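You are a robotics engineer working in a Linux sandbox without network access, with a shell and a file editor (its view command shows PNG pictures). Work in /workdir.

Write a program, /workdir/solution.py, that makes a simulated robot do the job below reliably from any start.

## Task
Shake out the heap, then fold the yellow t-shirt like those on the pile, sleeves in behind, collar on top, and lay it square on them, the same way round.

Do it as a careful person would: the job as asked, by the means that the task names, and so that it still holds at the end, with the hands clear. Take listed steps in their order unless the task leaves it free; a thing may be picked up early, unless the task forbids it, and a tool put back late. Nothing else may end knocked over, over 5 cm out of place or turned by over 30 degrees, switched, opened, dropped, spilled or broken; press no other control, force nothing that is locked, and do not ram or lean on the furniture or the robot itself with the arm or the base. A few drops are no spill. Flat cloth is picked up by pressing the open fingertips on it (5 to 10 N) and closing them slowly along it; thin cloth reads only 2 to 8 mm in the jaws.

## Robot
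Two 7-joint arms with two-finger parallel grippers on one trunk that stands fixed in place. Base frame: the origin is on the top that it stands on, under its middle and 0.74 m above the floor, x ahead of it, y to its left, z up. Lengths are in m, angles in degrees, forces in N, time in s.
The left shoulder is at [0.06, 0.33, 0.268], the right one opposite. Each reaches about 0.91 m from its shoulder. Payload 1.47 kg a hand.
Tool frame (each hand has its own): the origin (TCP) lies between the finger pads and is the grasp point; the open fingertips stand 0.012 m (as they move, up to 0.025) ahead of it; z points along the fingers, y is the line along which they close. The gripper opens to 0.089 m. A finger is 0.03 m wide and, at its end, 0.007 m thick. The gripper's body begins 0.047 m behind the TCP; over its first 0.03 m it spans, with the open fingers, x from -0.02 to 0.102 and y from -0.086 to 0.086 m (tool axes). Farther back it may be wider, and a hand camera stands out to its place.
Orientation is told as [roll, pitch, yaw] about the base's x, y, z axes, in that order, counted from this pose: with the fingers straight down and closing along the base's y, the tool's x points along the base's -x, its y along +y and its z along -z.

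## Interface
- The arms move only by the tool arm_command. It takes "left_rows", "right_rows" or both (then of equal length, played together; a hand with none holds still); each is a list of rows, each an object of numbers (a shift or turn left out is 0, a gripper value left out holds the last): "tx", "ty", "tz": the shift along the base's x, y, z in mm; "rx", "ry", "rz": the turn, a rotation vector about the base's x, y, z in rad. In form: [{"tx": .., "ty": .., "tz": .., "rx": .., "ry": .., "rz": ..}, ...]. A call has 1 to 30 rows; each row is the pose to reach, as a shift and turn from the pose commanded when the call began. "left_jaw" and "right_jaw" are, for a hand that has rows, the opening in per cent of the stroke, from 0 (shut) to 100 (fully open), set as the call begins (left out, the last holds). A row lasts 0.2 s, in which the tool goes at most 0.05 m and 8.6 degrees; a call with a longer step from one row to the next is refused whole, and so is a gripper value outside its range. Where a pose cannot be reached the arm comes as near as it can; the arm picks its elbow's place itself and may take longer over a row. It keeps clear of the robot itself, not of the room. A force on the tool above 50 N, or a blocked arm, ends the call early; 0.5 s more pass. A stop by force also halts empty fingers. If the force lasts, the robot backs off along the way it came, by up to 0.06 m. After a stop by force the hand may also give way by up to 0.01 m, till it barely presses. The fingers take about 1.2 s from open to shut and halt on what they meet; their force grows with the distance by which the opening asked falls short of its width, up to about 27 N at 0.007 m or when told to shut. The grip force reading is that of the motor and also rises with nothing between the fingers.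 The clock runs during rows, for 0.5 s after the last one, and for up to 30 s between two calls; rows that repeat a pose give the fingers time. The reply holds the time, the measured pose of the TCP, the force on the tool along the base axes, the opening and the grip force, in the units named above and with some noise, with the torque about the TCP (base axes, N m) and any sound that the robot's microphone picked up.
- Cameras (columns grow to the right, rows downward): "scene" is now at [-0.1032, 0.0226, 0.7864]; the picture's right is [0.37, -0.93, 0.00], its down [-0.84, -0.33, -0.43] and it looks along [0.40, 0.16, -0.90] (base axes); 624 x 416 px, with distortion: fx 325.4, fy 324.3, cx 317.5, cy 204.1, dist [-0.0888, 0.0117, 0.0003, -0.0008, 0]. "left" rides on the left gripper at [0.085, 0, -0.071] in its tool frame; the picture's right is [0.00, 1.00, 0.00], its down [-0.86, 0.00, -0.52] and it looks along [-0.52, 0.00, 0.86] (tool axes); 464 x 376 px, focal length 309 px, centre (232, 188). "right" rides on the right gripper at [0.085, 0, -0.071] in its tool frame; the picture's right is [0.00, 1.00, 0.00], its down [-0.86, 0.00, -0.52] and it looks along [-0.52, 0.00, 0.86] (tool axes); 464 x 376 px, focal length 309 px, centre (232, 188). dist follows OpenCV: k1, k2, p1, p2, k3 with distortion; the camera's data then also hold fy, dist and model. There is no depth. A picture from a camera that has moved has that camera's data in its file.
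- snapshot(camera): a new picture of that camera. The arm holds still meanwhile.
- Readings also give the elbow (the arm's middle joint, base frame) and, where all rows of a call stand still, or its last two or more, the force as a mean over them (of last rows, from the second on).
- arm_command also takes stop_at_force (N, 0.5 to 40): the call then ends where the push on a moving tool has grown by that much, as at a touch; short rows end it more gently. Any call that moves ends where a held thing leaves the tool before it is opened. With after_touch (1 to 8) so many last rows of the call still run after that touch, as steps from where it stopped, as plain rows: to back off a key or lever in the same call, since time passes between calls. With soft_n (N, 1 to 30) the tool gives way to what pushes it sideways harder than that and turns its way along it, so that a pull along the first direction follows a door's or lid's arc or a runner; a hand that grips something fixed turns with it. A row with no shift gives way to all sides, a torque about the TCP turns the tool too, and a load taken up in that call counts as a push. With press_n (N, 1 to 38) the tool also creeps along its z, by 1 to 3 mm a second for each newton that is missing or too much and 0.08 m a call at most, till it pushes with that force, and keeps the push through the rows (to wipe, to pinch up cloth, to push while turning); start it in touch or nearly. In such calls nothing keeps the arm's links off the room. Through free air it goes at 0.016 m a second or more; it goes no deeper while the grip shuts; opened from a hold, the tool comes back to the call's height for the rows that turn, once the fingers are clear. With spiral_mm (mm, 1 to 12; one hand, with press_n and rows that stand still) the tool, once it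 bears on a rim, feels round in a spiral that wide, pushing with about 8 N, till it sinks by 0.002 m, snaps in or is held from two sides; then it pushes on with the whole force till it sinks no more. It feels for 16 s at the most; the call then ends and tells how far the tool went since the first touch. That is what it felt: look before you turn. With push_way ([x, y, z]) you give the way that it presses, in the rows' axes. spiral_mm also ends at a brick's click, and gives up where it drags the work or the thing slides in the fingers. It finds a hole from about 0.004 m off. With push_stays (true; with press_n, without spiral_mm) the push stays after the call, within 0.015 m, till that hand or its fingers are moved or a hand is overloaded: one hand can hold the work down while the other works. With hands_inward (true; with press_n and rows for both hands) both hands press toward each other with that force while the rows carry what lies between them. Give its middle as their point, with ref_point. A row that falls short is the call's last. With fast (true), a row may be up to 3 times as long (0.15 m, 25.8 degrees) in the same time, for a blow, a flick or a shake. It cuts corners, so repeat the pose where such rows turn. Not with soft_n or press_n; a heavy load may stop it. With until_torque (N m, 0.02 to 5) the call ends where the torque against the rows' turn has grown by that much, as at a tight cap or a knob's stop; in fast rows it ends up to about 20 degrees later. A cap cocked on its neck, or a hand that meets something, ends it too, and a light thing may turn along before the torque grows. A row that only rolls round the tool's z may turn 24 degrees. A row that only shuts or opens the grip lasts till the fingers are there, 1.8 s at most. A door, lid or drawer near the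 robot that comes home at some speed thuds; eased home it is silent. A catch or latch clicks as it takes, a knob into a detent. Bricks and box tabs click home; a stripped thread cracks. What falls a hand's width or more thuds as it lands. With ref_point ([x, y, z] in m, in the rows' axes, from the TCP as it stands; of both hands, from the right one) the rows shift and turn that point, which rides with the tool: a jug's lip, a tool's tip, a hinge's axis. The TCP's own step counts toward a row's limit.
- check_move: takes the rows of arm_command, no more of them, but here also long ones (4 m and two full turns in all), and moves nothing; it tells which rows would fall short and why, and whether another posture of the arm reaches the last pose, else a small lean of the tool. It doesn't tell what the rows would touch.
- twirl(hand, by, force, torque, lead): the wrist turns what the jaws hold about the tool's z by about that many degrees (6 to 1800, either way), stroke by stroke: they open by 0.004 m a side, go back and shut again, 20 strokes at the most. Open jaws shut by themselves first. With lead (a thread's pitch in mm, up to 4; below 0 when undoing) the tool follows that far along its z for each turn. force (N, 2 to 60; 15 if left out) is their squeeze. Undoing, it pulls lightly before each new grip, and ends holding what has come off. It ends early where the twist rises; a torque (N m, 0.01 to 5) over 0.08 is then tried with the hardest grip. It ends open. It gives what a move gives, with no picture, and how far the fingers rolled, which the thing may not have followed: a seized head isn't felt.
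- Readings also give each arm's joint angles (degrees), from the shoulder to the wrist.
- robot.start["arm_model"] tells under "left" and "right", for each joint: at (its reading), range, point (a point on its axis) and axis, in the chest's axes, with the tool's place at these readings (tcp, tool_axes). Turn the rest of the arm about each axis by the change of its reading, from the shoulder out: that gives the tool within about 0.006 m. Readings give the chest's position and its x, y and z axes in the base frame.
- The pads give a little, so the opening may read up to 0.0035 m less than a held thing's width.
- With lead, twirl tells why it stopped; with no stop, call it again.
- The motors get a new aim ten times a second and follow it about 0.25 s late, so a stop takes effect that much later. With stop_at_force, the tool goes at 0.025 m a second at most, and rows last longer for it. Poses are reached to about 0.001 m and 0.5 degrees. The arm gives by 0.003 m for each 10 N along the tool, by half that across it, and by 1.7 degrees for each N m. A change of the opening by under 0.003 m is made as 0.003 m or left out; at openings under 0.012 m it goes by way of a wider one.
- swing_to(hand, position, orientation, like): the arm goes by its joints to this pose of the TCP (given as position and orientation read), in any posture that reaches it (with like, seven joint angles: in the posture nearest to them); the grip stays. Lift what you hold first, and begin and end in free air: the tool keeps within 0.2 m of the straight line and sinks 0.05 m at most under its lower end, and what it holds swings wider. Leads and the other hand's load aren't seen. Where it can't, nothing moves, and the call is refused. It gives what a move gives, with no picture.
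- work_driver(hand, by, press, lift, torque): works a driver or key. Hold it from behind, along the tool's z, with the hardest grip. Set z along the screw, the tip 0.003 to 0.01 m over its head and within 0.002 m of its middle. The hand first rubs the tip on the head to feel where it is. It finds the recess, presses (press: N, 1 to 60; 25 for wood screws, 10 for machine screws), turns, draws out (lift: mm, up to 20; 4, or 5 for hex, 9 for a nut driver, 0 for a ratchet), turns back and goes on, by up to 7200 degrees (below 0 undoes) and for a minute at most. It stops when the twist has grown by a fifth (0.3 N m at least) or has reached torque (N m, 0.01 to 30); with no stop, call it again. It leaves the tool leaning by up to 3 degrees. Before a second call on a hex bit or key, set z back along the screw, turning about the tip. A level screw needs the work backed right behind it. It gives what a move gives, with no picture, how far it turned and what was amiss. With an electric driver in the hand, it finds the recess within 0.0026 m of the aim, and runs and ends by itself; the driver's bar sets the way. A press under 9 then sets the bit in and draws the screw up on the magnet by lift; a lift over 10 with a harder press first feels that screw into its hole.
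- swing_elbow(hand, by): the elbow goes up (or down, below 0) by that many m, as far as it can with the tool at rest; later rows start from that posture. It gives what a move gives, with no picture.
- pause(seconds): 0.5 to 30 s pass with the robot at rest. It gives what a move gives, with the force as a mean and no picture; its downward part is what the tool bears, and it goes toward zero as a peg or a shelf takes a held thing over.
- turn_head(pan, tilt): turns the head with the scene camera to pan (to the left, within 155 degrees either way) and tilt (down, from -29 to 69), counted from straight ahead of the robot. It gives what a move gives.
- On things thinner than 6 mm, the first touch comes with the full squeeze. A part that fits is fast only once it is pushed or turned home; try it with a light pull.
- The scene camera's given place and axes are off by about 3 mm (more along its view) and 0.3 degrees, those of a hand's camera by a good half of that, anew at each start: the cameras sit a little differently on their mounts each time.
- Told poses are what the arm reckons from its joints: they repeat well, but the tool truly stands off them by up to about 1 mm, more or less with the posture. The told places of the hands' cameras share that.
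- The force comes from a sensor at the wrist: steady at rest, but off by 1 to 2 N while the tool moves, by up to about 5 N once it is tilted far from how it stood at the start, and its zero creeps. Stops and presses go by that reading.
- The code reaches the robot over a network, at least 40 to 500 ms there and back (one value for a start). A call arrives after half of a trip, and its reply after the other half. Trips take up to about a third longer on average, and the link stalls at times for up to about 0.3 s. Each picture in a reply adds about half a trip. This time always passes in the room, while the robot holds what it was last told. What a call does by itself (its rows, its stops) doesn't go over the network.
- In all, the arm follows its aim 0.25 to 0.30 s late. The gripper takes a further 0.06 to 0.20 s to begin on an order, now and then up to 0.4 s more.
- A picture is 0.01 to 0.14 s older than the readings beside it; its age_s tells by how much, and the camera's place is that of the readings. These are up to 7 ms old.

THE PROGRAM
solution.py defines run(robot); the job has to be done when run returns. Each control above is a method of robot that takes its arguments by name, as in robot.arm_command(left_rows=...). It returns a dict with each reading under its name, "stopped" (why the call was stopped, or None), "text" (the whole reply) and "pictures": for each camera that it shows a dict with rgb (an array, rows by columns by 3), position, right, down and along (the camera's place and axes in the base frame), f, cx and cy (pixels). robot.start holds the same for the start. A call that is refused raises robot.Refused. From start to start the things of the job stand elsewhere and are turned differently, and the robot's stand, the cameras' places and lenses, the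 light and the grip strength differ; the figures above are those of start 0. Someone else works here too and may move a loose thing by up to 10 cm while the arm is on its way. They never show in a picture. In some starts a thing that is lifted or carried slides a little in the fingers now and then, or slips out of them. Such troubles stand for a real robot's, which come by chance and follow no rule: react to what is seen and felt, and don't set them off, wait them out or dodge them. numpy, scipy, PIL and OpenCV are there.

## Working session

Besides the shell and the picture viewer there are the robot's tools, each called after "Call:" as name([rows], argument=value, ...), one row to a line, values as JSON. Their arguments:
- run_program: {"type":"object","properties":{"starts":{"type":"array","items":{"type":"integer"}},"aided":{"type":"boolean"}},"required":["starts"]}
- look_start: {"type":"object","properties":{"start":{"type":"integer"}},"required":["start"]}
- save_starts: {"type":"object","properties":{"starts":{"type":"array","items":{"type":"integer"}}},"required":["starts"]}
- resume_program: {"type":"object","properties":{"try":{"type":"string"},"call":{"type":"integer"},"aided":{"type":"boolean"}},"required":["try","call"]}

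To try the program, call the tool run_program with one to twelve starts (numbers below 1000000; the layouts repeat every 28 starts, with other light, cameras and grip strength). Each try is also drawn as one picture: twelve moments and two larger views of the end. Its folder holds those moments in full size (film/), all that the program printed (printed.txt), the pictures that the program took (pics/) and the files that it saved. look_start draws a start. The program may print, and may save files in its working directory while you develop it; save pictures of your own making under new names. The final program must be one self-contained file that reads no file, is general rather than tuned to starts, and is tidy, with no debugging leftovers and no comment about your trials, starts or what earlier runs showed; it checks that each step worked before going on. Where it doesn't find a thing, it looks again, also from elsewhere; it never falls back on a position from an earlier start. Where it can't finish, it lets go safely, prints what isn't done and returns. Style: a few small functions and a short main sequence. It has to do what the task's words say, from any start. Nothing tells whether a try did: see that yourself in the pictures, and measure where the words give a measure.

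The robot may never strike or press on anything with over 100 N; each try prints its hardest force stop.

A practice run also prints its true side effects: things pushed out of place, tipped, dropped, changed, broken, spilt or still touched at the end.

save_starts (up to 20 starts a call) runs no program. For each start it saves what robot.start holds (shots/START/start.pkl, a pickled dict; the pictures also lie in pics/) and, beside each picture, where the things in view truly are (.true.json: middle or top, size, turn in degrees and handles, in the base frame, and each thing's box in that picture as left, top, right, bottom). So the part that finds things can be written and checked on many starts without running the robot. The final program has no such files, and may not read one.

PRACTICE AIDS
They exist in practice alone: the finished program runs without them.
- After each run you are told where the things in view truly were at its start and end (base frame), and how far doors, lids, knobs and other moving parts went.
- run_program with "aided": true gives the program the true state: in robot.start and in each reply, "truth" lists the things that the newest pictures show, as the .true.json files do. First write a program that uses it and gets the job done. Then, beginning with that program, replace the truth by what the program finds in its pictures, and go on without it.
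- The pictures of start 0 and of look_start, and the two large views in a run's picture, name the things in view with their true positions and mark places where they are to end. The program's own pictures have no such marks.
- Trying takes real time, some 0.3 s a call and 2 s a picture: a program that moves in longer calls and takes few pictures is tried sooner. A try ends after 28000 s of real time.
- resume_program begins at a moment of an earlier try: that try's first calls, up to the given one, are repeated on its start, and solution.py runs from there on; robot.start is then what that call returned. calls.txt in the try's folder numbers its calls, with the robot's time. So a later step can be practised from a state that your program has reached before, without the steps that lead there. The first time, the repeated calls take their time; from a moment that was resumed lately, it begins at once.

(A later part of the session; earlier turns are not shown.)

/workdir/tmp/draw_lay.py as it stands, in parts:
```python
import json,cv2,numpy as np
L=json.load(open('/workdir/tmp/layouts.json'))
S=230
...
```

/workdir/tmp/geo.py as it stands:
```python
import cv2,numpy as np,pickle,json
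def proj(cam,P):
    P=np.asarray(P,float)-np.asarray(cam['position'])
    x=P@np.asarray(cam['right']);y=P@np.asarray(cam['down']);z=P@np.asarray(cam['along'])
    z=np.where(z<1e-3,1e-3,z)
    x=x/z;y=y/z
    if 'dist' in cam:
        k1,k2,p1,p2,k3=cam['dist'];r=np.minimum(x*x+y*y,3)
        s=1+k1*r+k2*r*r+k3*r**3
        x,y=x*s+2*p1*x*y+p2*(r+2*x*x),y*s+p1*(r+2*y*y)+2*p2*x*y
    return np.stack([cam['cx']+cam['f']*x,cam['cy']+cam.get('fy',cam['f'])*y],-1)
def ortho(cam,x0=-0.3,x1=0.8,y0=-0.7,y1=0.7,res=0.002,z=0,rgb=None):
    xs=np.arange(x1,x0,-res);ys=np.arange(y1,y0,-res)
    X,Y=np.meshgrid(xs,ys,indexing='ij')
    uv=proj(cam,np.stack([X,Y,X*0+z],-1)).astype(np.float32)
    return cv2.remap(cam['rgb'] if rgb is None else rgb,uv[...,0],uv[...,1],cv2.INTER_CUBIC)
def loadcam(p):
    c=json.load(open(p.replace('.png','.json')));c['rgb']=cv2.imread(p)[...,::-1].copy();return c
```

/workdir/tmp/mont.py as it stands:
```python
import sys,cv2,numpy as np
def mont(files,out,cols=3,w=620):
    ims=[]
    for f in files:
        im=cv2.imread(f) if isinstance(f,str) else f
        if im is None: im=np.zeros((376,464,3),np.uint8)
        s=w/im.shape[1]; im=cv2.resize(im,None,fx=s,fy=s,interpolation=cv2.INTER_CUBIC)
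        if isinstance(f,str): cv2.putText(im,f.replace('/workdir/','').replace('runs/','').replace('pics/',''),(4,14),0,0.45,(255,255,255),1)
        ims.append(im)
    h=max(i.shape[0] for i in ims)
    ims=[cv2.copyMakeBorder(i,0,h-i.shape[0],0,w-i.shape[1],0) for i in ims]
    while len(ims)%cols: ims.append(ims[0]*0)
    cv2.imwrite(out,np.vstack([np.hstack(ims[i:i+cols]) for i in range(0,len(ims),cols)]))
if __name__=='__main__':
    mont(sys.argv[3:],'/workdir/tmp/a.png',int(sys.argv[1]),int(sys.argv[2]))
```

View /workdir/tmp/a.png

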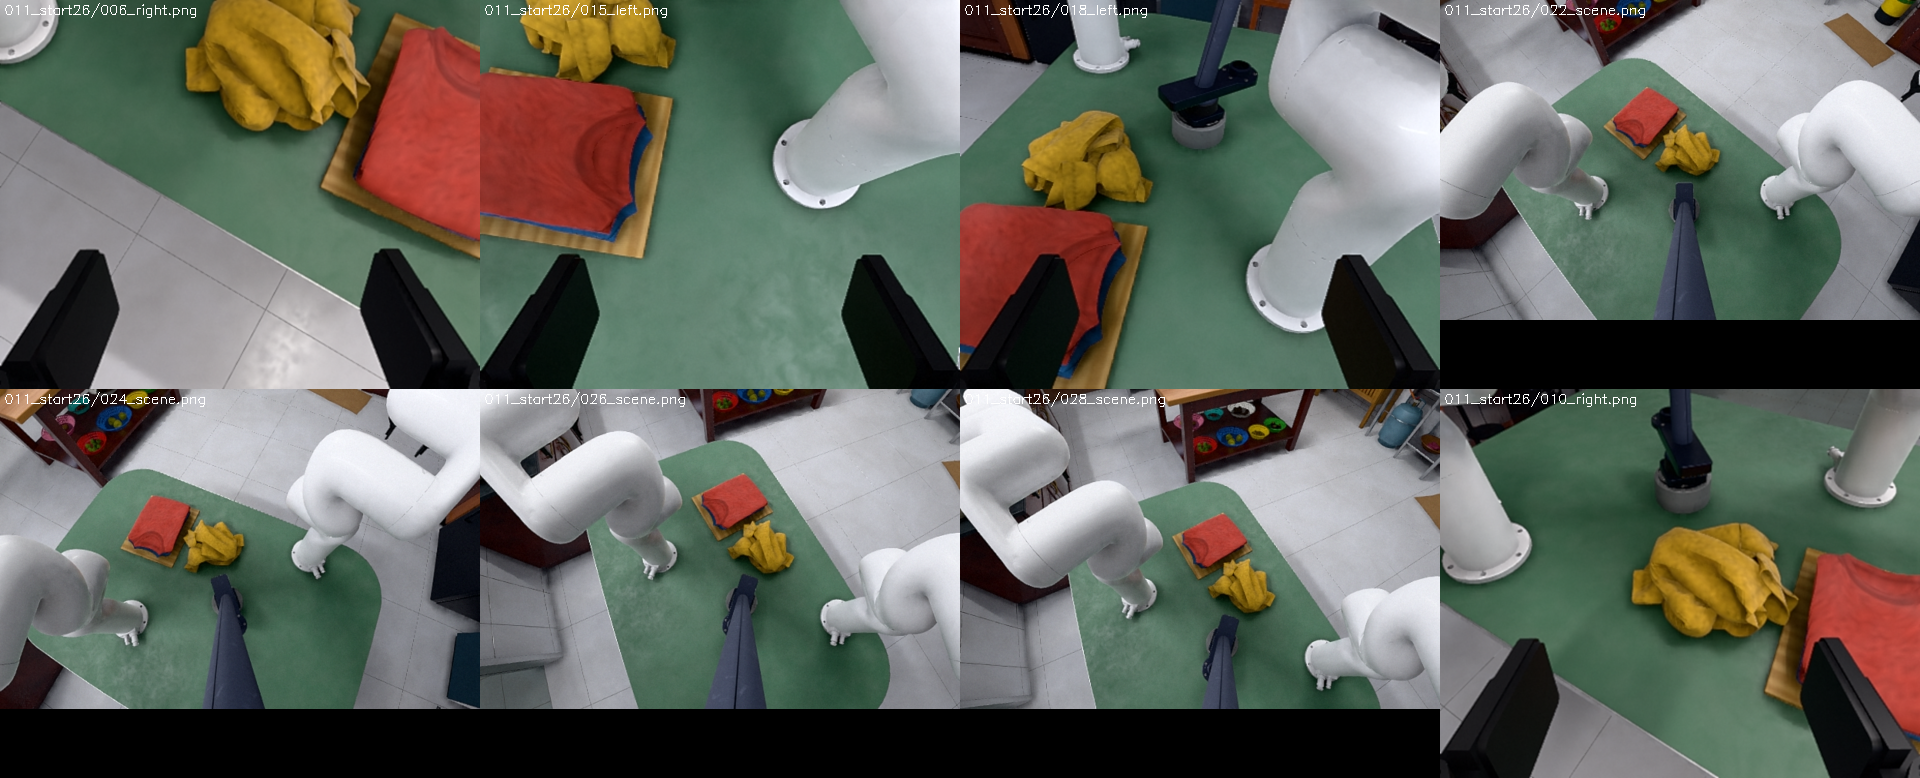

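```bash
cd /workdir; python3 - <<'EOF'
import pickle,numpy as np,re
o={s:pickle.load(open(f'runs/011_start{s}/out.pkl','rb')) for s in (20,27,9,3,23)}
def code(t):
    if t is None: return ' '
    if t.startswith('every'): return '.'
    if 'other arm' in t: return 'A'
    if 'body' in t: return 'B'
    if 'joint' in t: return 'J'
    if 'itself' in t: return 'S'
    return '?'
for h,(a,b) in (('left',(20,9)),('right',(27,3))):
    M={**o[a],**o[b]}
    print(h,' order of camera offset: -135 -90 -45 0 45 90 135')
    ys=np.round(np.arange(0.24,-0.25,-0.04),2)
    print('     ',' '.join('%7.2f'%y for y in ys))
    for x in np.round(np.arange(0.32,-0.01,-0.04),2):
        print('%5.2f'%x,' '.join(''.join(code(M.get((x+0,y+0,d))) for d in (-135,-90,-45,0,45,90,135)) for y in ys))
M=o[23]
for n in 'abcde':
    print(n,'  columns: leans (0,0) (0,20) (15,15); chars: w .12 .14 .16 .18 .2')
    for cl,cr in ((0,-180),(-180,-180),(0,0),(-90,-90)):
        print('  ',(cl,cr),*[''.join(code(M[n,w,cl,cr,ll,lr]) for w in (0.12,0.14,0.16,0.18,0.2)) for ll,lr in ((0,0),(0,20),(15,15))])
print(set(re.sub(r'-?[\d.]+','#',t)[:110] for s in o for t in o[s].values() if code(t)=='?'))
EOF
```

```text
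left  order of camera offset: -135 -90 -45 0 45 90 135
         0.24    0.20    0.16    0.12    0.08    0.04   -0.00   -0.04   -0.08   -0.12   -0.16   -0.20   -0.24
 0.32 ....... ....... ....... ....... ....... ....... ....... ....... ....... ....... ....... ....... .......
 0.28 ....... ....... ....... ....... ....... ....... ....... ....... ....... ....... ....... ....... .A.....
 0.24 ....... ....... ....... ....... ....... ....... ....... ....... ....... ....... ....... .AA.... .A.A...
 0.20 JJJJJJJ ......B ....... ....... ....... ....... ....... ....... ....... ....... ..A.... A.AAAAA AAAAAAA
 0.16         JJJJJJJ ....... ....... ....... ....... ....... ....... ....... ....... ..AAA.. AAAAAAA AAAAAAA
 0.12                 ....BBB ....... ....... .B..... .B..... ....... ....... ....... AAAAAAA AAAAAAA AAAAAAA
 0.08                 JBJBJBJ ....... B.B.B.. BBBBB.. BBBBB.B B.BB..B B.B...B ....... AAAAAAA AAAAAAA AAAAAAA
 0.04                 BBJBJBJ B..B... BBBBBB.                         BBB..BB ....... AAAAAAA AAAAAAA AAAAAAA
 0.00                 BBBBBBB B..B... BBBBBBB                         BBBBBBB B...... JAAAAAA AAAAAAA AAAAAAA
right  order of camera offset: -135 -90 -45 0 45 90 135
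         0.24    0.20    0.16    0.12    0.08    0.04   -0.00   -0.04   -0.08   -0.12   -0.16   -0.20   -0.24
 0.32 ....... ....... ....... ....... ....... ....... ....... ....... ....... ....... ....... ....... .......
 0.28 .....A. ....... ....... ....... ....... ....... ....... ....... ....... ....... ....... ....... .......
 0.24 ...A.A. ....AA. ....... ....... ....... ....... ....... ....... ....... ....... ....... ....... .......
 0.20 AAAAAAA AAAAAAA ....A.. ....... ....... ....... ....... ....... ....... ....... ....... B...... JJJJJJJ
 0.16 AAAAAAA AAAAAAA ..AAA.. ....... ....... ....... ....... ....... ....... ....... ....... JJJJJJJ        
 0.12 AAAAAAA AAAAAAA AAAAAAA ....... ....... ....... .....B. .....B. ....... ....... BBB....                
 0.08 AAAAAAA AAAAAAA AAAAAAA ....... B...B.B B..BB.B B.BBBBB ..BBBBB ..B.B.B ....... JJJJJJJ                
 0.04 AAAAAAA AAAAAAA AAAAAAA ....... BB..BBB                         .BBBBBB ...B..B JJJJJJB                
 0.00 AAAAAAA AAAAAAA AAAAAAA ......B BBBBBBB                         BBBBBBB ...B..B BBBBB.B                
a   columns: leans (0,0) (0,20) (15,15); chars: w .12 .14 .16 .18 .2
   (0, -180) ..... ..... .....
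   (-180, -180) ..... ..... .....
   (0, 0) ..... ..... .....
   (-90, -90) ..... ..... .....
b   columns: leans (0,0) (0,20) (15,15); chars: w .12 .14 .16 .18 .2
   (0, -180) ..... ..... BBBBB
   (-180, -180) ..... ..... .....
   (0, 0) ..... ..... BBBBB
   (-90, -90) ..... ..... .....
c   columns: leans (0,0) (0,20) (15,15); chars: w .12 .14 .16 .18 .2
   (0, -180) ..... ..... .....
   (-180, -180) ..... ..... .....
   (0, 0) ..... ..... .....
   (-90, -90) ..... ..... .....
d   columns: leans (0,0) (0,20) (15,15); chars: w .12 .14 .16 .18 .2
   (0, -180) ..... ..... .....
   (-180, -180) ..... ..... .....
   (0, 0) ..... ..... .....
   (-90, -90) ..... ..... .....
e   columns: leans (0,0) (0,20) (15,15); chars: w .12 .14 .16 .18 .2
   (0, -180) ..... ..... .....
   (-180, -180) ..... ..... .....
   (0, 0) ..... ..... .....
   (-90, -90) ..... ..... .....
set()
```

```bash
cd /workdir; grep -E "shut" runs/010_start37/log.txt | sed -E 's/ q=\[[^]]*\]//g' | cut -c1-260; cat > tmp/col.py <<'EOF'
import sys,glob,json,pickle,cv2,numpy as np
sys.path.insert(0,'/workdir/tmp')
from geo import *
L=json.load(open('/workdir/tmp/layouts.json'))
def R(a): a=np.radians(a); return np.array([[np.cos(a),-np.sin(a)],[np.sin(a),np.cos(a)]])
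def samp(c,P):
    uv=proj(c,P).round().astype(int); h,w=c['rgb'].shape[:2]
    ok=(uv[:,0]>=0)&(uv[:,0]<w)&(uv[:,1]>=0)&(uv[:,1]<h)
    return c['rgb'][uv[ok,1],uv[ok,0]].astype(float)
rng=np.random.default_rng(0)
rows=[]
for f in sorted(glob.glob('/workdir/shots/*/pics/000_*.png'))+sorted(glob.glob('/workdir/runs/010_start*/pics/0[47]?_*.png')):
    k=int(f.split('/')[3].split('start')[-1])%28; l=L[str(k)]; c=loadcam(f)
    red=np.c_[rng.uniform(-.07,.07,(300,2))@R(l['pile'][2]).T+l['pile'][:2],np.full(300,.05)]
    b=np.c_[np.r_[np.c_[rng.uniform(-.1,.1,150),np.full(150,.119)],np.c_[np.full(150,.104),rng.uniform(-.1,.1,150)]]@R(l['board'][2]).T+l['board'][:2],np.full(300,.008)]
    hp=np.c_[rng.uniform(-.06,.06,(300,2))+l['heap'],np.full(300,.04)]
    out=[f.replace('/workdir/','')]
    for n,P in(('red',red),('board',b),('heap',hp)):
        s=samp(c,P)
        if len(s)<50: out.append(n+' -'); continue
        s=s[(s[:,0]>s[:,2]*1.4)&(s[:,0]>40)]
        if n!='red': s=s[s[:,1]>0.5*s[:,0]]
        if len(s)<40: out.append(n+' -'); continue
        g=s[:,1]/s[:,0]; bl=s[:,2]/s[:,0]; hue=(s[:,1]-s[:,2])/(s[:,0]-s[:,2])
        out.append('%s R%3d g %.2f b %.2f-%.2f hue %.2f-%.2f'%(n,np.median(s[:,0]),np.median(g),*np.percentile(bl,[10,90]),*np.percentile(hue,[10,90])))
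    if sum(o.endswith('-') for o in out)<2: print(' | '.join(out))
EOF
python3 tmp/col.py | cut -c1-190
```

```text
[21.4 real 78] shut l w=[0.396, 0.089, 0.004, 19.999, 0.299, -0.53] F=[0.0, -0.1, 6.5] gap=0.0032 gf=20| r w=[0.499, -0.073, 0.005, 19.9, -0.17, 0.47] F=[-0.4, 1.3, 5.7] gap=0.0027 gf=19|
[67.3 real 308] shut l w=[0.309, -0.016, 0.003, 95.101, 0.416, -0.164] F=[0.0, 0.3, 5.9] gap=0.0041 gf=20| r w=[0.333, -0.293, 0.003, -85.101, 0.381, 0.233] F=[0.6, 0.0, 6.1] gap=0.0041 gf=20|
[116.7 real 482] shut l w=[0.302, 0.019, 0.004, 88.0, 0.096, -0.103] F=[1.3, 0.6, 6.4] gap=0.0032 gf=20| r w=[0.293, -0.229, 0.003, -92.1, 0.207, 0.193] F=[0.6, 0.9, 5.6] gap=0.0019 gf=19|
[167.9 real 659] shut l w=[0.505, -0.167, 0.005, -0.102, 0.299, -0.601] F=[-0.8, 1.5, 11.3] gap=0.0067 gf=11| r w=[0.354, -0.162, 0.005, 180.101, 0.3, 0.201] F=[1.1, 1.0, 8.3] gap=0.0067 gf=14|
shots/0/pics/000_left.png | red R156 g 0.37 b 0.27-0.35 hue 0.07-0.10 | board R158 g 0.82 b 0.40-0.68 hue 0.59-0.86 | heap -
shots/0/pics/000_scene.png | red R182 g 0.37 b 0.27-0.33 hue 0.09-0.11 | board R174 g 0.84 b 0.47-0.59 hue 0.61-0.74 | heap R184 g 0.76 b 0.09-0.25 hue 0.69-0.72
shots/1/pics/000_left.png | red R171 g 0.32 b 0.22-0.29 hue 0.07-0.10 | board R162 g 0.73 b 0.34-0.48 hue 0.53-0.57 | heap -
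shots/1/pics/000_scene.png | red R145 g 0.36 b 0.27-0.34 hue 0.06-0.09 | board R136 g 0.88 b 0.49-0.61 hue 0.63-0.80 | heap R141 g 0.78 b 0.04-0.21 hue 0.72-0.75
shots/10/pics/000_left.png | red R171 g 0.40 b 0.36-0.42 hue -0.01-0.02 | board R167 g 0.86 b 0.56-0.65 hue 0.61-0.66 | heap -
shots/10/pics/000_scene.png | red R191 g 0.42 b 0.39-0.43 hue -0.01-0.01 | board R155 g 0.80 b 0.50-0.56 hue 0.57-0.59 | heap R172 g 0.79 b 0.14-0.29 hue 0.71-0.73
shots/11/pics/000_left.png | red R186 g 0.36 b 0.28-0.34 hue 0.06-0.08 | board R177 g 0.77 b 0.40-0.60 hue 0.50-0.59 | heap -
shots/11/pics/000_scene.png | red R185 g 0.39 b 0.30-0.37 hue 0.07-0.08 | board R169 g 0.85 b 0.48-0.64 hue 0.62-0.69 | heap R168 g 0.78 b 0.07-0.23 hue 0.71-0.74
shots/12/pics/000_left.png | red R206 g 0.39 b 0.30-0.35 hue 0.07-0.10 | board R205 g 0.77 b 0.43-0.54 hue 0.23-0.59 | heap R208 g 0.76 b 0.13-0.23 hue 0.69-0.72
shots/12/pics/000_scene.png | red R204 g 0.41 b 0.33-0.38 hue 0.07-0.09 | board R185 g 0.79 b 0.45-0.54 hue 0.57-0.63 | heap R186 g 0.78 b 0.09-0.26 hue 0.71-0.74
shots/13/pics/000_left.png | red R203 g 0.38 b 0.29-0.36 hue 0.06-0.08 | board R191 g 0.86 b 0.42-0.69 hue 0.62-0.75 | heap -
shots/13/pics/000_scene.png | red R171 g 0.39 b 0.31-0.36 hue 0.07-0.08 | board R154 g 0.83 b 0.46-0.59 hue 0.64-0.68 | heap R181 g 0.80 b 0.11-0.26 hue 0.74-0.76
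shots/14/pics/000_left.png | red R200 g 0.42 b 0.37-0.43 hue 0.02-0.05 | board R184 g 0.81 b 0.51-0.68 hue 0.12-0.63 | heap R196 g 0.80 b 0.18-0.27 hue 0.73-0.75
shots/14/pics/000_scene.png | red R203 g 0.43 b 0.39-0.43 hue 0.03-0.04 | board R174 g 0.80 b 0.48-0.56 hue 0.59-0.61 | heap R181 g 0.79 b 0.12-0.28 hue 0.71-0.74
shots/15/pics/000_left.png | red R180 g 0.38 b 0.25-0.31 hue 0.12-0.14 | board R168 g 0.77 b 0.34-0.47 hue 0.60-0.62 | heap R176 g 0.76 b 0.12-0.17 hue 0.70-0.72
shots/15/pics/000_scene.png | red R189 g 0.40 b 0.27-0.34 hue 0.10-0.14 | board R165 g 0.82 b 0.38-0.55 hue 0.62-0.71 | heap R177 g 0.76 b 0.05-0.22 hue 0.70-0.73
shots/16/pics/000_left.png | red R155 g 0.39 b 0.28-0.36 hue 0.07-0.11 | board R137 g 0.80 b 0.37-0.51 hue 0.60-0.66 | heap R148 g 0.78 b 0.09-0.24 hue 0.70-0.75
shots/16/pics/000_scene.png | red R190 g 0.41 b 0.30-0.39 hue 0.07-0.10 | board R163 g 0.81 b 0.43-0.57 hue 0.13-0.67 | heap R178 g 0.78 b 0.08-0.27 hue 0.70-0.74
shots/17/pics/000_left.png | red R186 g 0.37 b 0.25-0.32 hue 0.11-0.13 | board R172 g 0.79 b 0.35-0.49 hue 0.61-0.64 | heap R170 g 0.77 b 0.07-0.19 hue 0.72-0.74
shots/17/pics/000_right.png | red R174 g 0.42 b 0.30-0.38 hue 0.09-0.12 | board R145 g 0.79 b 0.38-0.44 hue 0.63-0.66 | heap R154 g 0.79 b 0.06-0.21 hue 0.73-0.77
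shots/17/pics/000_scene.png | red R181 g 0.39 b 0.26-0.34 hue 0.10-0.13 | board R143 g 0.77 b 0.31-0.48 hue 0.62-0.66 | heap R159 g 0.78 b 0.03-0.20 hue 0.72-0.75
shots/18/pics/000_left.png | red R164 g 0.36 b 0.25-0.30 hue 0.11-0.13 | board R173 g 0.75 b 0.39-0.53 hue 0.27-0.61 | heap -
shots/18/pics/000_scene.png | red R181 g 0.40 b 0.28-0.35 hue 0.11-0.13 | board R175 g 0.87 b 0.53-0.63 hue 0.63-0.71 | heap R171 g 0.77 b 0.06-0.22 hue 0.71-0.74
shots/19/pics/000_left.png | red R208 g 0.40 b 0.34-0.39 hue 0.04-0.07 | board R200 g 0.82 b 0.52-0.56 hue 0.58-0.62 | heap -
shots/19/pics/000_scene.png | red R207 g 0.41 b 0.36-0.40 hue 0.05-0.06 | board R186 g 0.82 b 0.50-0.56 hue 0.61-0.63 | heap R180 g 0.80 b 0.10-0.26 hue 0.74-0.76
shots/2/pics/000_left.png | red R197 g 0.40 b 0.29-0.35 hue 0.09-0.12 | board R191 g 0.84 b 0.43-0.61 hue 0.63-0.72 | heap -
shots/2/pics/000_scene.png | red R187 g 0.40 b 0.31-0.36 hue 0.09-0.11 | board R177 g 0.83 b 0.48-0.58 hue 0.62-0.67 | heap R179 g 0.78 b 0.12-0.27 hue 0.71-0.74
shots/20/pics/000_left.png | red R141 g 0.35 b 0.22-0.31 hue 0.08-0.12 | board R135 g 0.76 b 0.36-0.48 hue 0.57-0.62 | heap R150 g 0.75 b 0.10-0.24 hue 0.67-0.72
shots/20/pics/000_scene.png | red R169 g 0.38 b 0.26-0.34 hue 0.08-0.12 | board R 90 g 0.94 b 0.37-0.64 hue 0.73-1.21 | heap R174 g 0.78 b 0.09-0.23 hue 0.71-0.75
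shots/21/pics/000_left.png | red R203 g 0.39 b 0.31-0.36 hue 0.08-0.09 | board R190 g 0.78 b 0.44-0.55 hue 0.56-0.59 | heap R189 g 0.76 b 0.12-0.25 hue 0.68-0.71
shots/21/pics/000_right.png | red R219 g 0.42 b 0.35-0.40 hue 0.07-0.09 | board - | heap R208 g 0.75 b 0.09-0.29 hue 0.67-0.70
shots/21/pics/000_scene.png | red R187 g 0.41 b 0.33-0.38 hue 0.07-0.08 | board R172 g 0.81 b 0.48-0.59 hue 0.57-0.61 | heap R175 g 0.76 b 0.09-0.27 hue 0.68-0.71
shots/22/pics/000_left.png | red R203 g 0.37 b 0.28-0.33 hue 0.09-0.11 | board R200 g 0.79 b 0.41-0.52 hue 0.25-0.62 | heap -
shots/22/pics/000_scene.png | red R200 g 0.40 b 0.32-0.37 hue 0.07-0.09 | board R194 g 0.80 b 0.43-0.56 hue 0.60-0.64 | heap R174 g 0.78 b 0.08-0.23 hue 0.72-0.75
shots/23/pics/000_left.png | red R179 g 0.37 b 0.28-0.36 hue 0.06-0.09 | board R176 g 0.80 b 0.43-0.55 hue 0.28-0.65 | heap R192 g 0.79 b 0.13-0.27 hue 0.71-0.75
shots/23/pics/000_scene.png | red R172 g 0.39 b 0.30-0.39 hue 0.04-0.08 | board R166 g 0.82 b 0.48-0.67 hue 0.16-0.67 | heap R170 g 0.80 b 0.10-0.28 hue 0.72-0.76
shots/24/pics/000_left.png | red R181 g 0.38 b 0.32-0.38 hue 0.03-0.05 | board R167 g 0.80 b 0.45-0.68 hue 0.32-0.63 | heap R179 g 0.81 b 0.14-0.26 hue 0.73-0.76
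shots/24/pics/000_scene.png | red R142 g 0.37 b 0.30-0.37 hue 0.03-0.05 | board R115 g 0.78 b 0.41-0.54 hue 0.57-0.60 | heap R128 g 0.77 b 0.09-0.23 hue 0.71-0.73
shots/25/pics/000_left.png | red R167 g 0.39 b 0.29-0.35 hue 0.09-0.11 | board R166 g 0.84 b 0.48-0.56 hue 0.64-0.70 | heap -
shots/25/pics/000_scene.png | red R181 g 0.38 b 0.27-0.33 hue 0.10-0.12 | board R152 g 0.78 b 0.37-0.50 hue 0.60-0.63 | heap R158 g 0.75 b 0.05-0.18 hue 0.70-0.73
shots/26/pics/000_left.png | red R157 g 0.34 b 0.24-0.30 hue 0.07-0.09 | board R166 g 0.80 b 0.46-0.54 hue 0.58-0.62 | heap -
shots/26/pics/000_scene.png | red R163 g 0.34 b 0.25-0.31 hue 0.07-0.09 | board R137 g 0.78 b 0.32-0.54 hue 0.59-0.63 | heap R166 g 0.77 b 0.10-0.22 hue 0.71-0.73
shots/27/pics/000_left.png | red R179 g 0.36 b 0.26-0.31 hue 0.09-0.11 | board R169 g 0.77 b 0.41-0.47 hue 0.57-0.60 | heap R193 g 0.77 b 0.15-0.26 hue 0.68-0.71
shots/27/pics/000_scene.png | red R168 g 0.37 b 0.27-0.33 hue 0.09-0.11 | board R158 g 0.85 b 0.46-0.58 hue 0.62-0.71 | heap R178 g 0.77 b 0.12-0.25 hue 0.70-0.72
shots/3/pics/000_left.png | red R158 g 0.36 b 0.25-0.31 hue 0.10-0.12 | board R144 g 0.76 b 0.35-0.46 hue 0.38-0.63 | heap R170 g 0.77 b 0.12-0.23 hue 0.70-0.73
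shots/3/pics/000_scene.png | red R153 g 0.36 b 0.23-0.30 hue 0.11-0.13 | board R138 g 0.82 b 0.37-0.52 hue 0.65-0.71 | heap R162 g 0.78 b 0.09-0.21 hue 0.72-0.75
shots/4/pics/000_left.png | red R165 g 0.34 b 0.23-0.29 hue 0.09-0.11 | board R163 g 0.74 b 0.38-0.47 hue 0.55-0.57 | heap -
shots/4/pics/000_scene.png | red R169 g 0.36 b 0.26-0.32 hue 0.09-0.12 | board R151 g 0.74 b 0.36-0.44 hue 0.56-0.59 | heap R155 g 0.74 b 0.06-0.19 hue 0.68-0.71
shots/5/pics/000_left.png | red R164 g 0.39 b 0.32-0.40 hue 0.03-0.05 | board R160 g 0.83 b 0.48-0.59 hue 0.61-0.66 | heap R163 g 0.81 b 0.14-0.29 hue 0.73-0.77
shots/5/pics/000_scene.png | red R170 g 0.41 b 0.35-0.43 hue 0.01-0.03 | board R159 g 0.88 b 0.49-0.69 hue 0.67-0.78 | heap R163 g 0.84 b 0.09-0.31 hue 0.77-0.79
shots/6/pics/000_left.png | red R176 g 0.39 b 0.30-0.37 hue 0.06-0.09 | board R172 g 0.82 b 0.45-0.56 hue 0.60-0.65 | heap -
shots/6/pics/000_right.png | red R206 g 0.43 b 0.36-0.41 hue 0.06-0.09 | board - | heap R217 g 0.77 b 0.13-0.29 hue 0.69-0.73
shots/6/pics/000_scene.png | red R186 g 0.41 b 0.33-0.38 hue 0.08-0.09 | board R175 g 0.81 b 0.46-0.57 hue 0.62-0.65 | heap R191 g 0.79 b 0.12-0.27 hue 0.72-0.74
shots/7/pics/000_left.png | red R172 g 0.40 b 0.35-0.41 hue 0.02-0.05 | board R152 g 0.82 b 0.50-0.57 hue 0.61-0.65 | heap R164 g 0.81 b 0.15-0.27 hue 0.74-0.77
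shots/7/pics/000_right.png | red R155 g 0.42 b 0.37-0.42 hue 0.02-0.06 | board - | heap R133 g 0.78 b 0.10-0.25 hue 0.71-0.74
shots/7/pics/000_scene.png | red R204 g 0.41 b 0.34-0.40 hue 0.04-0.06 | board R184 g 0.80 b 0.46-0.59 hue 0.09-0.66 | heap R184 g 0.79 b 0.12-0.29 hue 0.71-0.74
shots/8/pics/000_left.png | red R213 g 0.37 b 0.29-0.32 hue 0.08-0.10 | board - | heap R213 g 0.78 b 0.13-0.26 hue 0.71-0.74
shots/8/pics/000_scene.png | red R158 g 0.35 b 0.25-0.31 hue 0.08-0.11 | board R134 g 0.78 b 0.33-0.48 hue 0.62-0.65 | heap R170 g 0.79 b 0.11-0.23 hue 0.72-0.75
shots/9/pics/000_left.png | red R216 g 0.39 b 0.30-0.37 hue 0.06-0.10 | board R204 g 0.79 b 0.48-0.56 hue 0.55-0.61 | heap R228 g 0.78 b 0.15-0.27 hue 0.69-0.73
shots/9/pics/000_scene.png | red R172 g 0.36 b 0.25-0.32 hue 0.08-0.10 | board R144 g 0.77 b 0.40-0.51 hue 0.56-0.60 | heap R176 g 0.76 b 0.11-0.23 hue 0.69-0.72
runs/010_start20/pics/047_scene.png | red R180 g 0.39 b 0.27-0.36 hue 0.07-0.11 | board R 63 g 0.94 b 0.23-0.59 hue 0.67-1.27 | heap R198 g 0.79 b 0.19-0.24 hue 0.72-0.75
runs/010_start20/pics/049_right.png | red R197 g 0.36 b 0.27-0.31 hue 0.09-0.11 | board R136 g 0.69 b 0.25-0.28 hue 0.56-0.58 | heap R219 g 0.72 b 0.15-0.18 hue 0.66-0.68
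runs/010_start20/pics/073_scene.png | red R181 g 0.40 b 0.28-0.36 hue 0.07-0.11 | board R 68 g 0.91 b 0.28-0.58 hue 0.68-1.21 | heap R201 g 0.79 b 0.18-0.35 hue 0.72-0.76
runs/010_start20/pics/075_right.png | red - | board R139 g 0.70 b 0.27-0.31 hue 0.56-0.59 | heap R215 g 0.72 b 0.15-0.19 hue 0.66-0.68
runs/010_start27/pics/046_scene.png | red R175 g 0.39 b 0.25-0.35 hue 0.08-0.11 | board R144 g 0.84 b 0.49-0.56 hue 0.62-0.71 | heap R195 g 0.78 b 0.19-0.23 hue 0.71-0.72
runs/010_start27/pics/048_right.png | red R201 g 0.39 b 0.29-0.33 hue 0.09-0.11 | board - | heap R210 g 0.75 b 0.16-0.19 hue 0.69-0.70
runs/010_start27/pics/072_scene.png | red R202 g 0.78 b 0.21-0.28 hue 0.70-0.72 | board R123 g 0.78 b 0.18-0.35 hue 0.70-0.75 | heap -
runs/010_start27/pics/074_left.png | red R206 g 0.76 b 0.17-0.22 hue 0.70-0.71 | board R214 g 0.77 b 0.21-0.30 hue 0.68-0.71 | heap -
runs/010_start37/pics/046_scene.png | red R170 g 0.38 b 0.30-0.35 hue 0.07-0.09 | board R125 g 0.77 b 0.32-0.47 hue 0.59-0.63 | heap R180 g 0.78 b 0.17-0.23 hue 0.72-0.74
runs/010_start37/pics/048_right.png | red R158 g 0.35 b 0.26-0.31 hue 0.08-0.10 | board R123 g 0.72 b 0.30-0.34 hue 0.57-0.60 | heap R164 g 0.74 b 0.08-0.19 hue 0.69-0.70
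runs/010_start37/pics/072_scene.png | red R170 g 0.38 b 0.29-0.35 hue 0.07-0.09 | board R124 g 0.78 b 0.32-0.45 hue 0.60-0.64 | heap R180 g 0.78 b 0.15-0.21 hue 0.72-0.74
runs/010_start37/pics/074_right.png | red - | board R117 g 0.72 b 0.31-0.36 hue 0.57-0.59 | heap R159 g 0.74 b 0.10-0.16 hue 0.69-0.71
runs/010_start48/pics/045_scene.png | red R190 g 0.39 b 0.29-0.36 hue 0.08-0.09 | board R131 g 0.79 b 0.37-0.55 hue 0.59-0.63 | heap R206 g 0.77 b 0.21-0.24 hue 0.70-0.71
runs/010_start48/pics/047_right.png | red R192 g 0.40 b 0.32-0.37 hue 0.07-0.10 | board R140 g 0.75 b 0.34-0.41 hue 0.59-0.63 | heap R208 g 0.78 b 0.18-0.22 hue 0.71-0.73
runs/010_start48/pics/071_scene.png | red R189 g 0.39 b 0.30-0.36 hue 0.08-0.09 | board R130 g 0.79 b 0.37-0.55 hue 0.59-0.63 | heap R205 g 0.77 b 0.19-0.33 hue 0.70-0.72
runs/010_start48/pics/073_right.png | red - | board R133 g 0.76 b 0.36-0.40 hue 0.58-0.63 | heap R203 g 0.78 b 0.18-0.23 hue 0.71-0.73
runs/010_start55/pics/046_scene.png | red R181 g 0.39 b 0.25-0.35 hue 0.08-0.10 | board R149 g 0.85 b 0.47-0.57 hue 0.62-0.75 | heap R200 g 0.78 b 0.19-0.23 hue 0.72-0.73
runs/010_start55/pics/048_right.png | red R206 g 0.38 b 0.30-0.35 hue 0.07-0.10 | board - | heap R226 g 0.76 b 0.18-0.21 hue 0.69-0.71
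runs/010_start55/pics/072_scene.png | red R184 g 0.39 b 0.26-0.36 hue 0.08-0.10 | board R150 g 0.86 b 0.47-0.57 hue 0.63-0.75 | heap -
runs/010_start55/pics/074_right.png | red R185 g 0.36 b 0.27-0.33 hue 0.07-0.10 | board R157 g 0.75 b 0.41-0.45 hue 0.55-0.59 | heap -
runs/010_start9/pics/045_scene.png | red R200 g 0.40 b 0.32-0.37 hue 0.07-0.09 | board R146 g 0.77 b 0.39-0.54 hue 0.55-0.58 | heap R207 g 0.76 b 0.19-0.25 hue 0.69-0.70
runs/010_start9/pics/047_right.png | red R202 g 0.41 b 0.32-0.36 hue 0.09-0.11 | board R157 g 0.78 b 0.42-0.48 hue 0.59-0.63 | heap R194 g 0.77 b 0.12-0.22 hue 0.71-0.73
runs/010_start9/pics/071_scene.png | red R218 g 0.77 b 0.21-0.33 hue 0.66-0.70 | board R145 g 0.76 b 0.00-0.34 hue 0.61-0.69 | heap -
runs/010_start9/pics/073_left.png | red R254 g 0.82 b 0.21-0.29 hue 0.71-0.80 | board R253 g 0.86 b 0.30-0.40 hue 0.69-0.85 | heap -
```

```bash
cd /workdir; cat > tmp/outl.py <<'EOF'
import sys,glob,json,cv2,numpy as np
sys.path.insert(0,'/workdir/tmp')
from geo import *
from mont import mont
L=json.load(open('/workdir/tmp/layouts.json'))
def view(f,c0,ang,z,half,res=0.0005):
    c=loadcam(f); a=np.array([np.cos(np.radians(ang)),np.sin(np.radians(ang))]); u=np.array([-a[1],a[0]])
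    g=np.arange(half,-half,-res); A,U=np.meshgrid(g,g,indexing='ij')
    P=np.array(c0)+A[...,None]*a+U[...,None]*u
    uv=proj(c,np.dstack([P,A*0+z])).astype(np.float32)
    im=cv2.remap(c['rgb'],uv[...,0],uv[...,1],cv2.INTER_CUBIC)[...,::-1].copy()
    for k in np.arange(-0.25,0.251,0.05):
        p=int((half-k)/res); col=(255,255,255) if abs(k)<1e-6 else (200,200,200)
        im[p:p+1,::4]=col; im[::4,p:p+1]=col
    return im
l=L['26']
ims=[view('/workdir/runs/011_start26/pics/015_left.png',l['pile'][:2],l['pile'][2]+90,0.047,0.15)]
for k in (12,21):
    l=L[str(k)]; ims.append(view(f'/workdir/shots/{k}/pics/000_left.png',l['pile'][:2],l['pile'][2]+90,0.047,0.15))
ims.append(view('/workdir/runs/010_start48/pics/045_scene.png',(0.45,-0.12),180,0.003,0.28,0.001))
ims.append(view('/workdir/runs/010_start55/pics/046_scene.png',(0.46,-0.107),180,0.003,0.28,0.001))
ims.append(view('/workdir/runs/010_start55/pics/048_right.png',(0.46,-0.107),180,0.003,0.28,0.001))
mont(ims,'/workdir/tmp/a.png',3,600)
EOF
python3 tmp/outl.py
```

```text
(no output)
```

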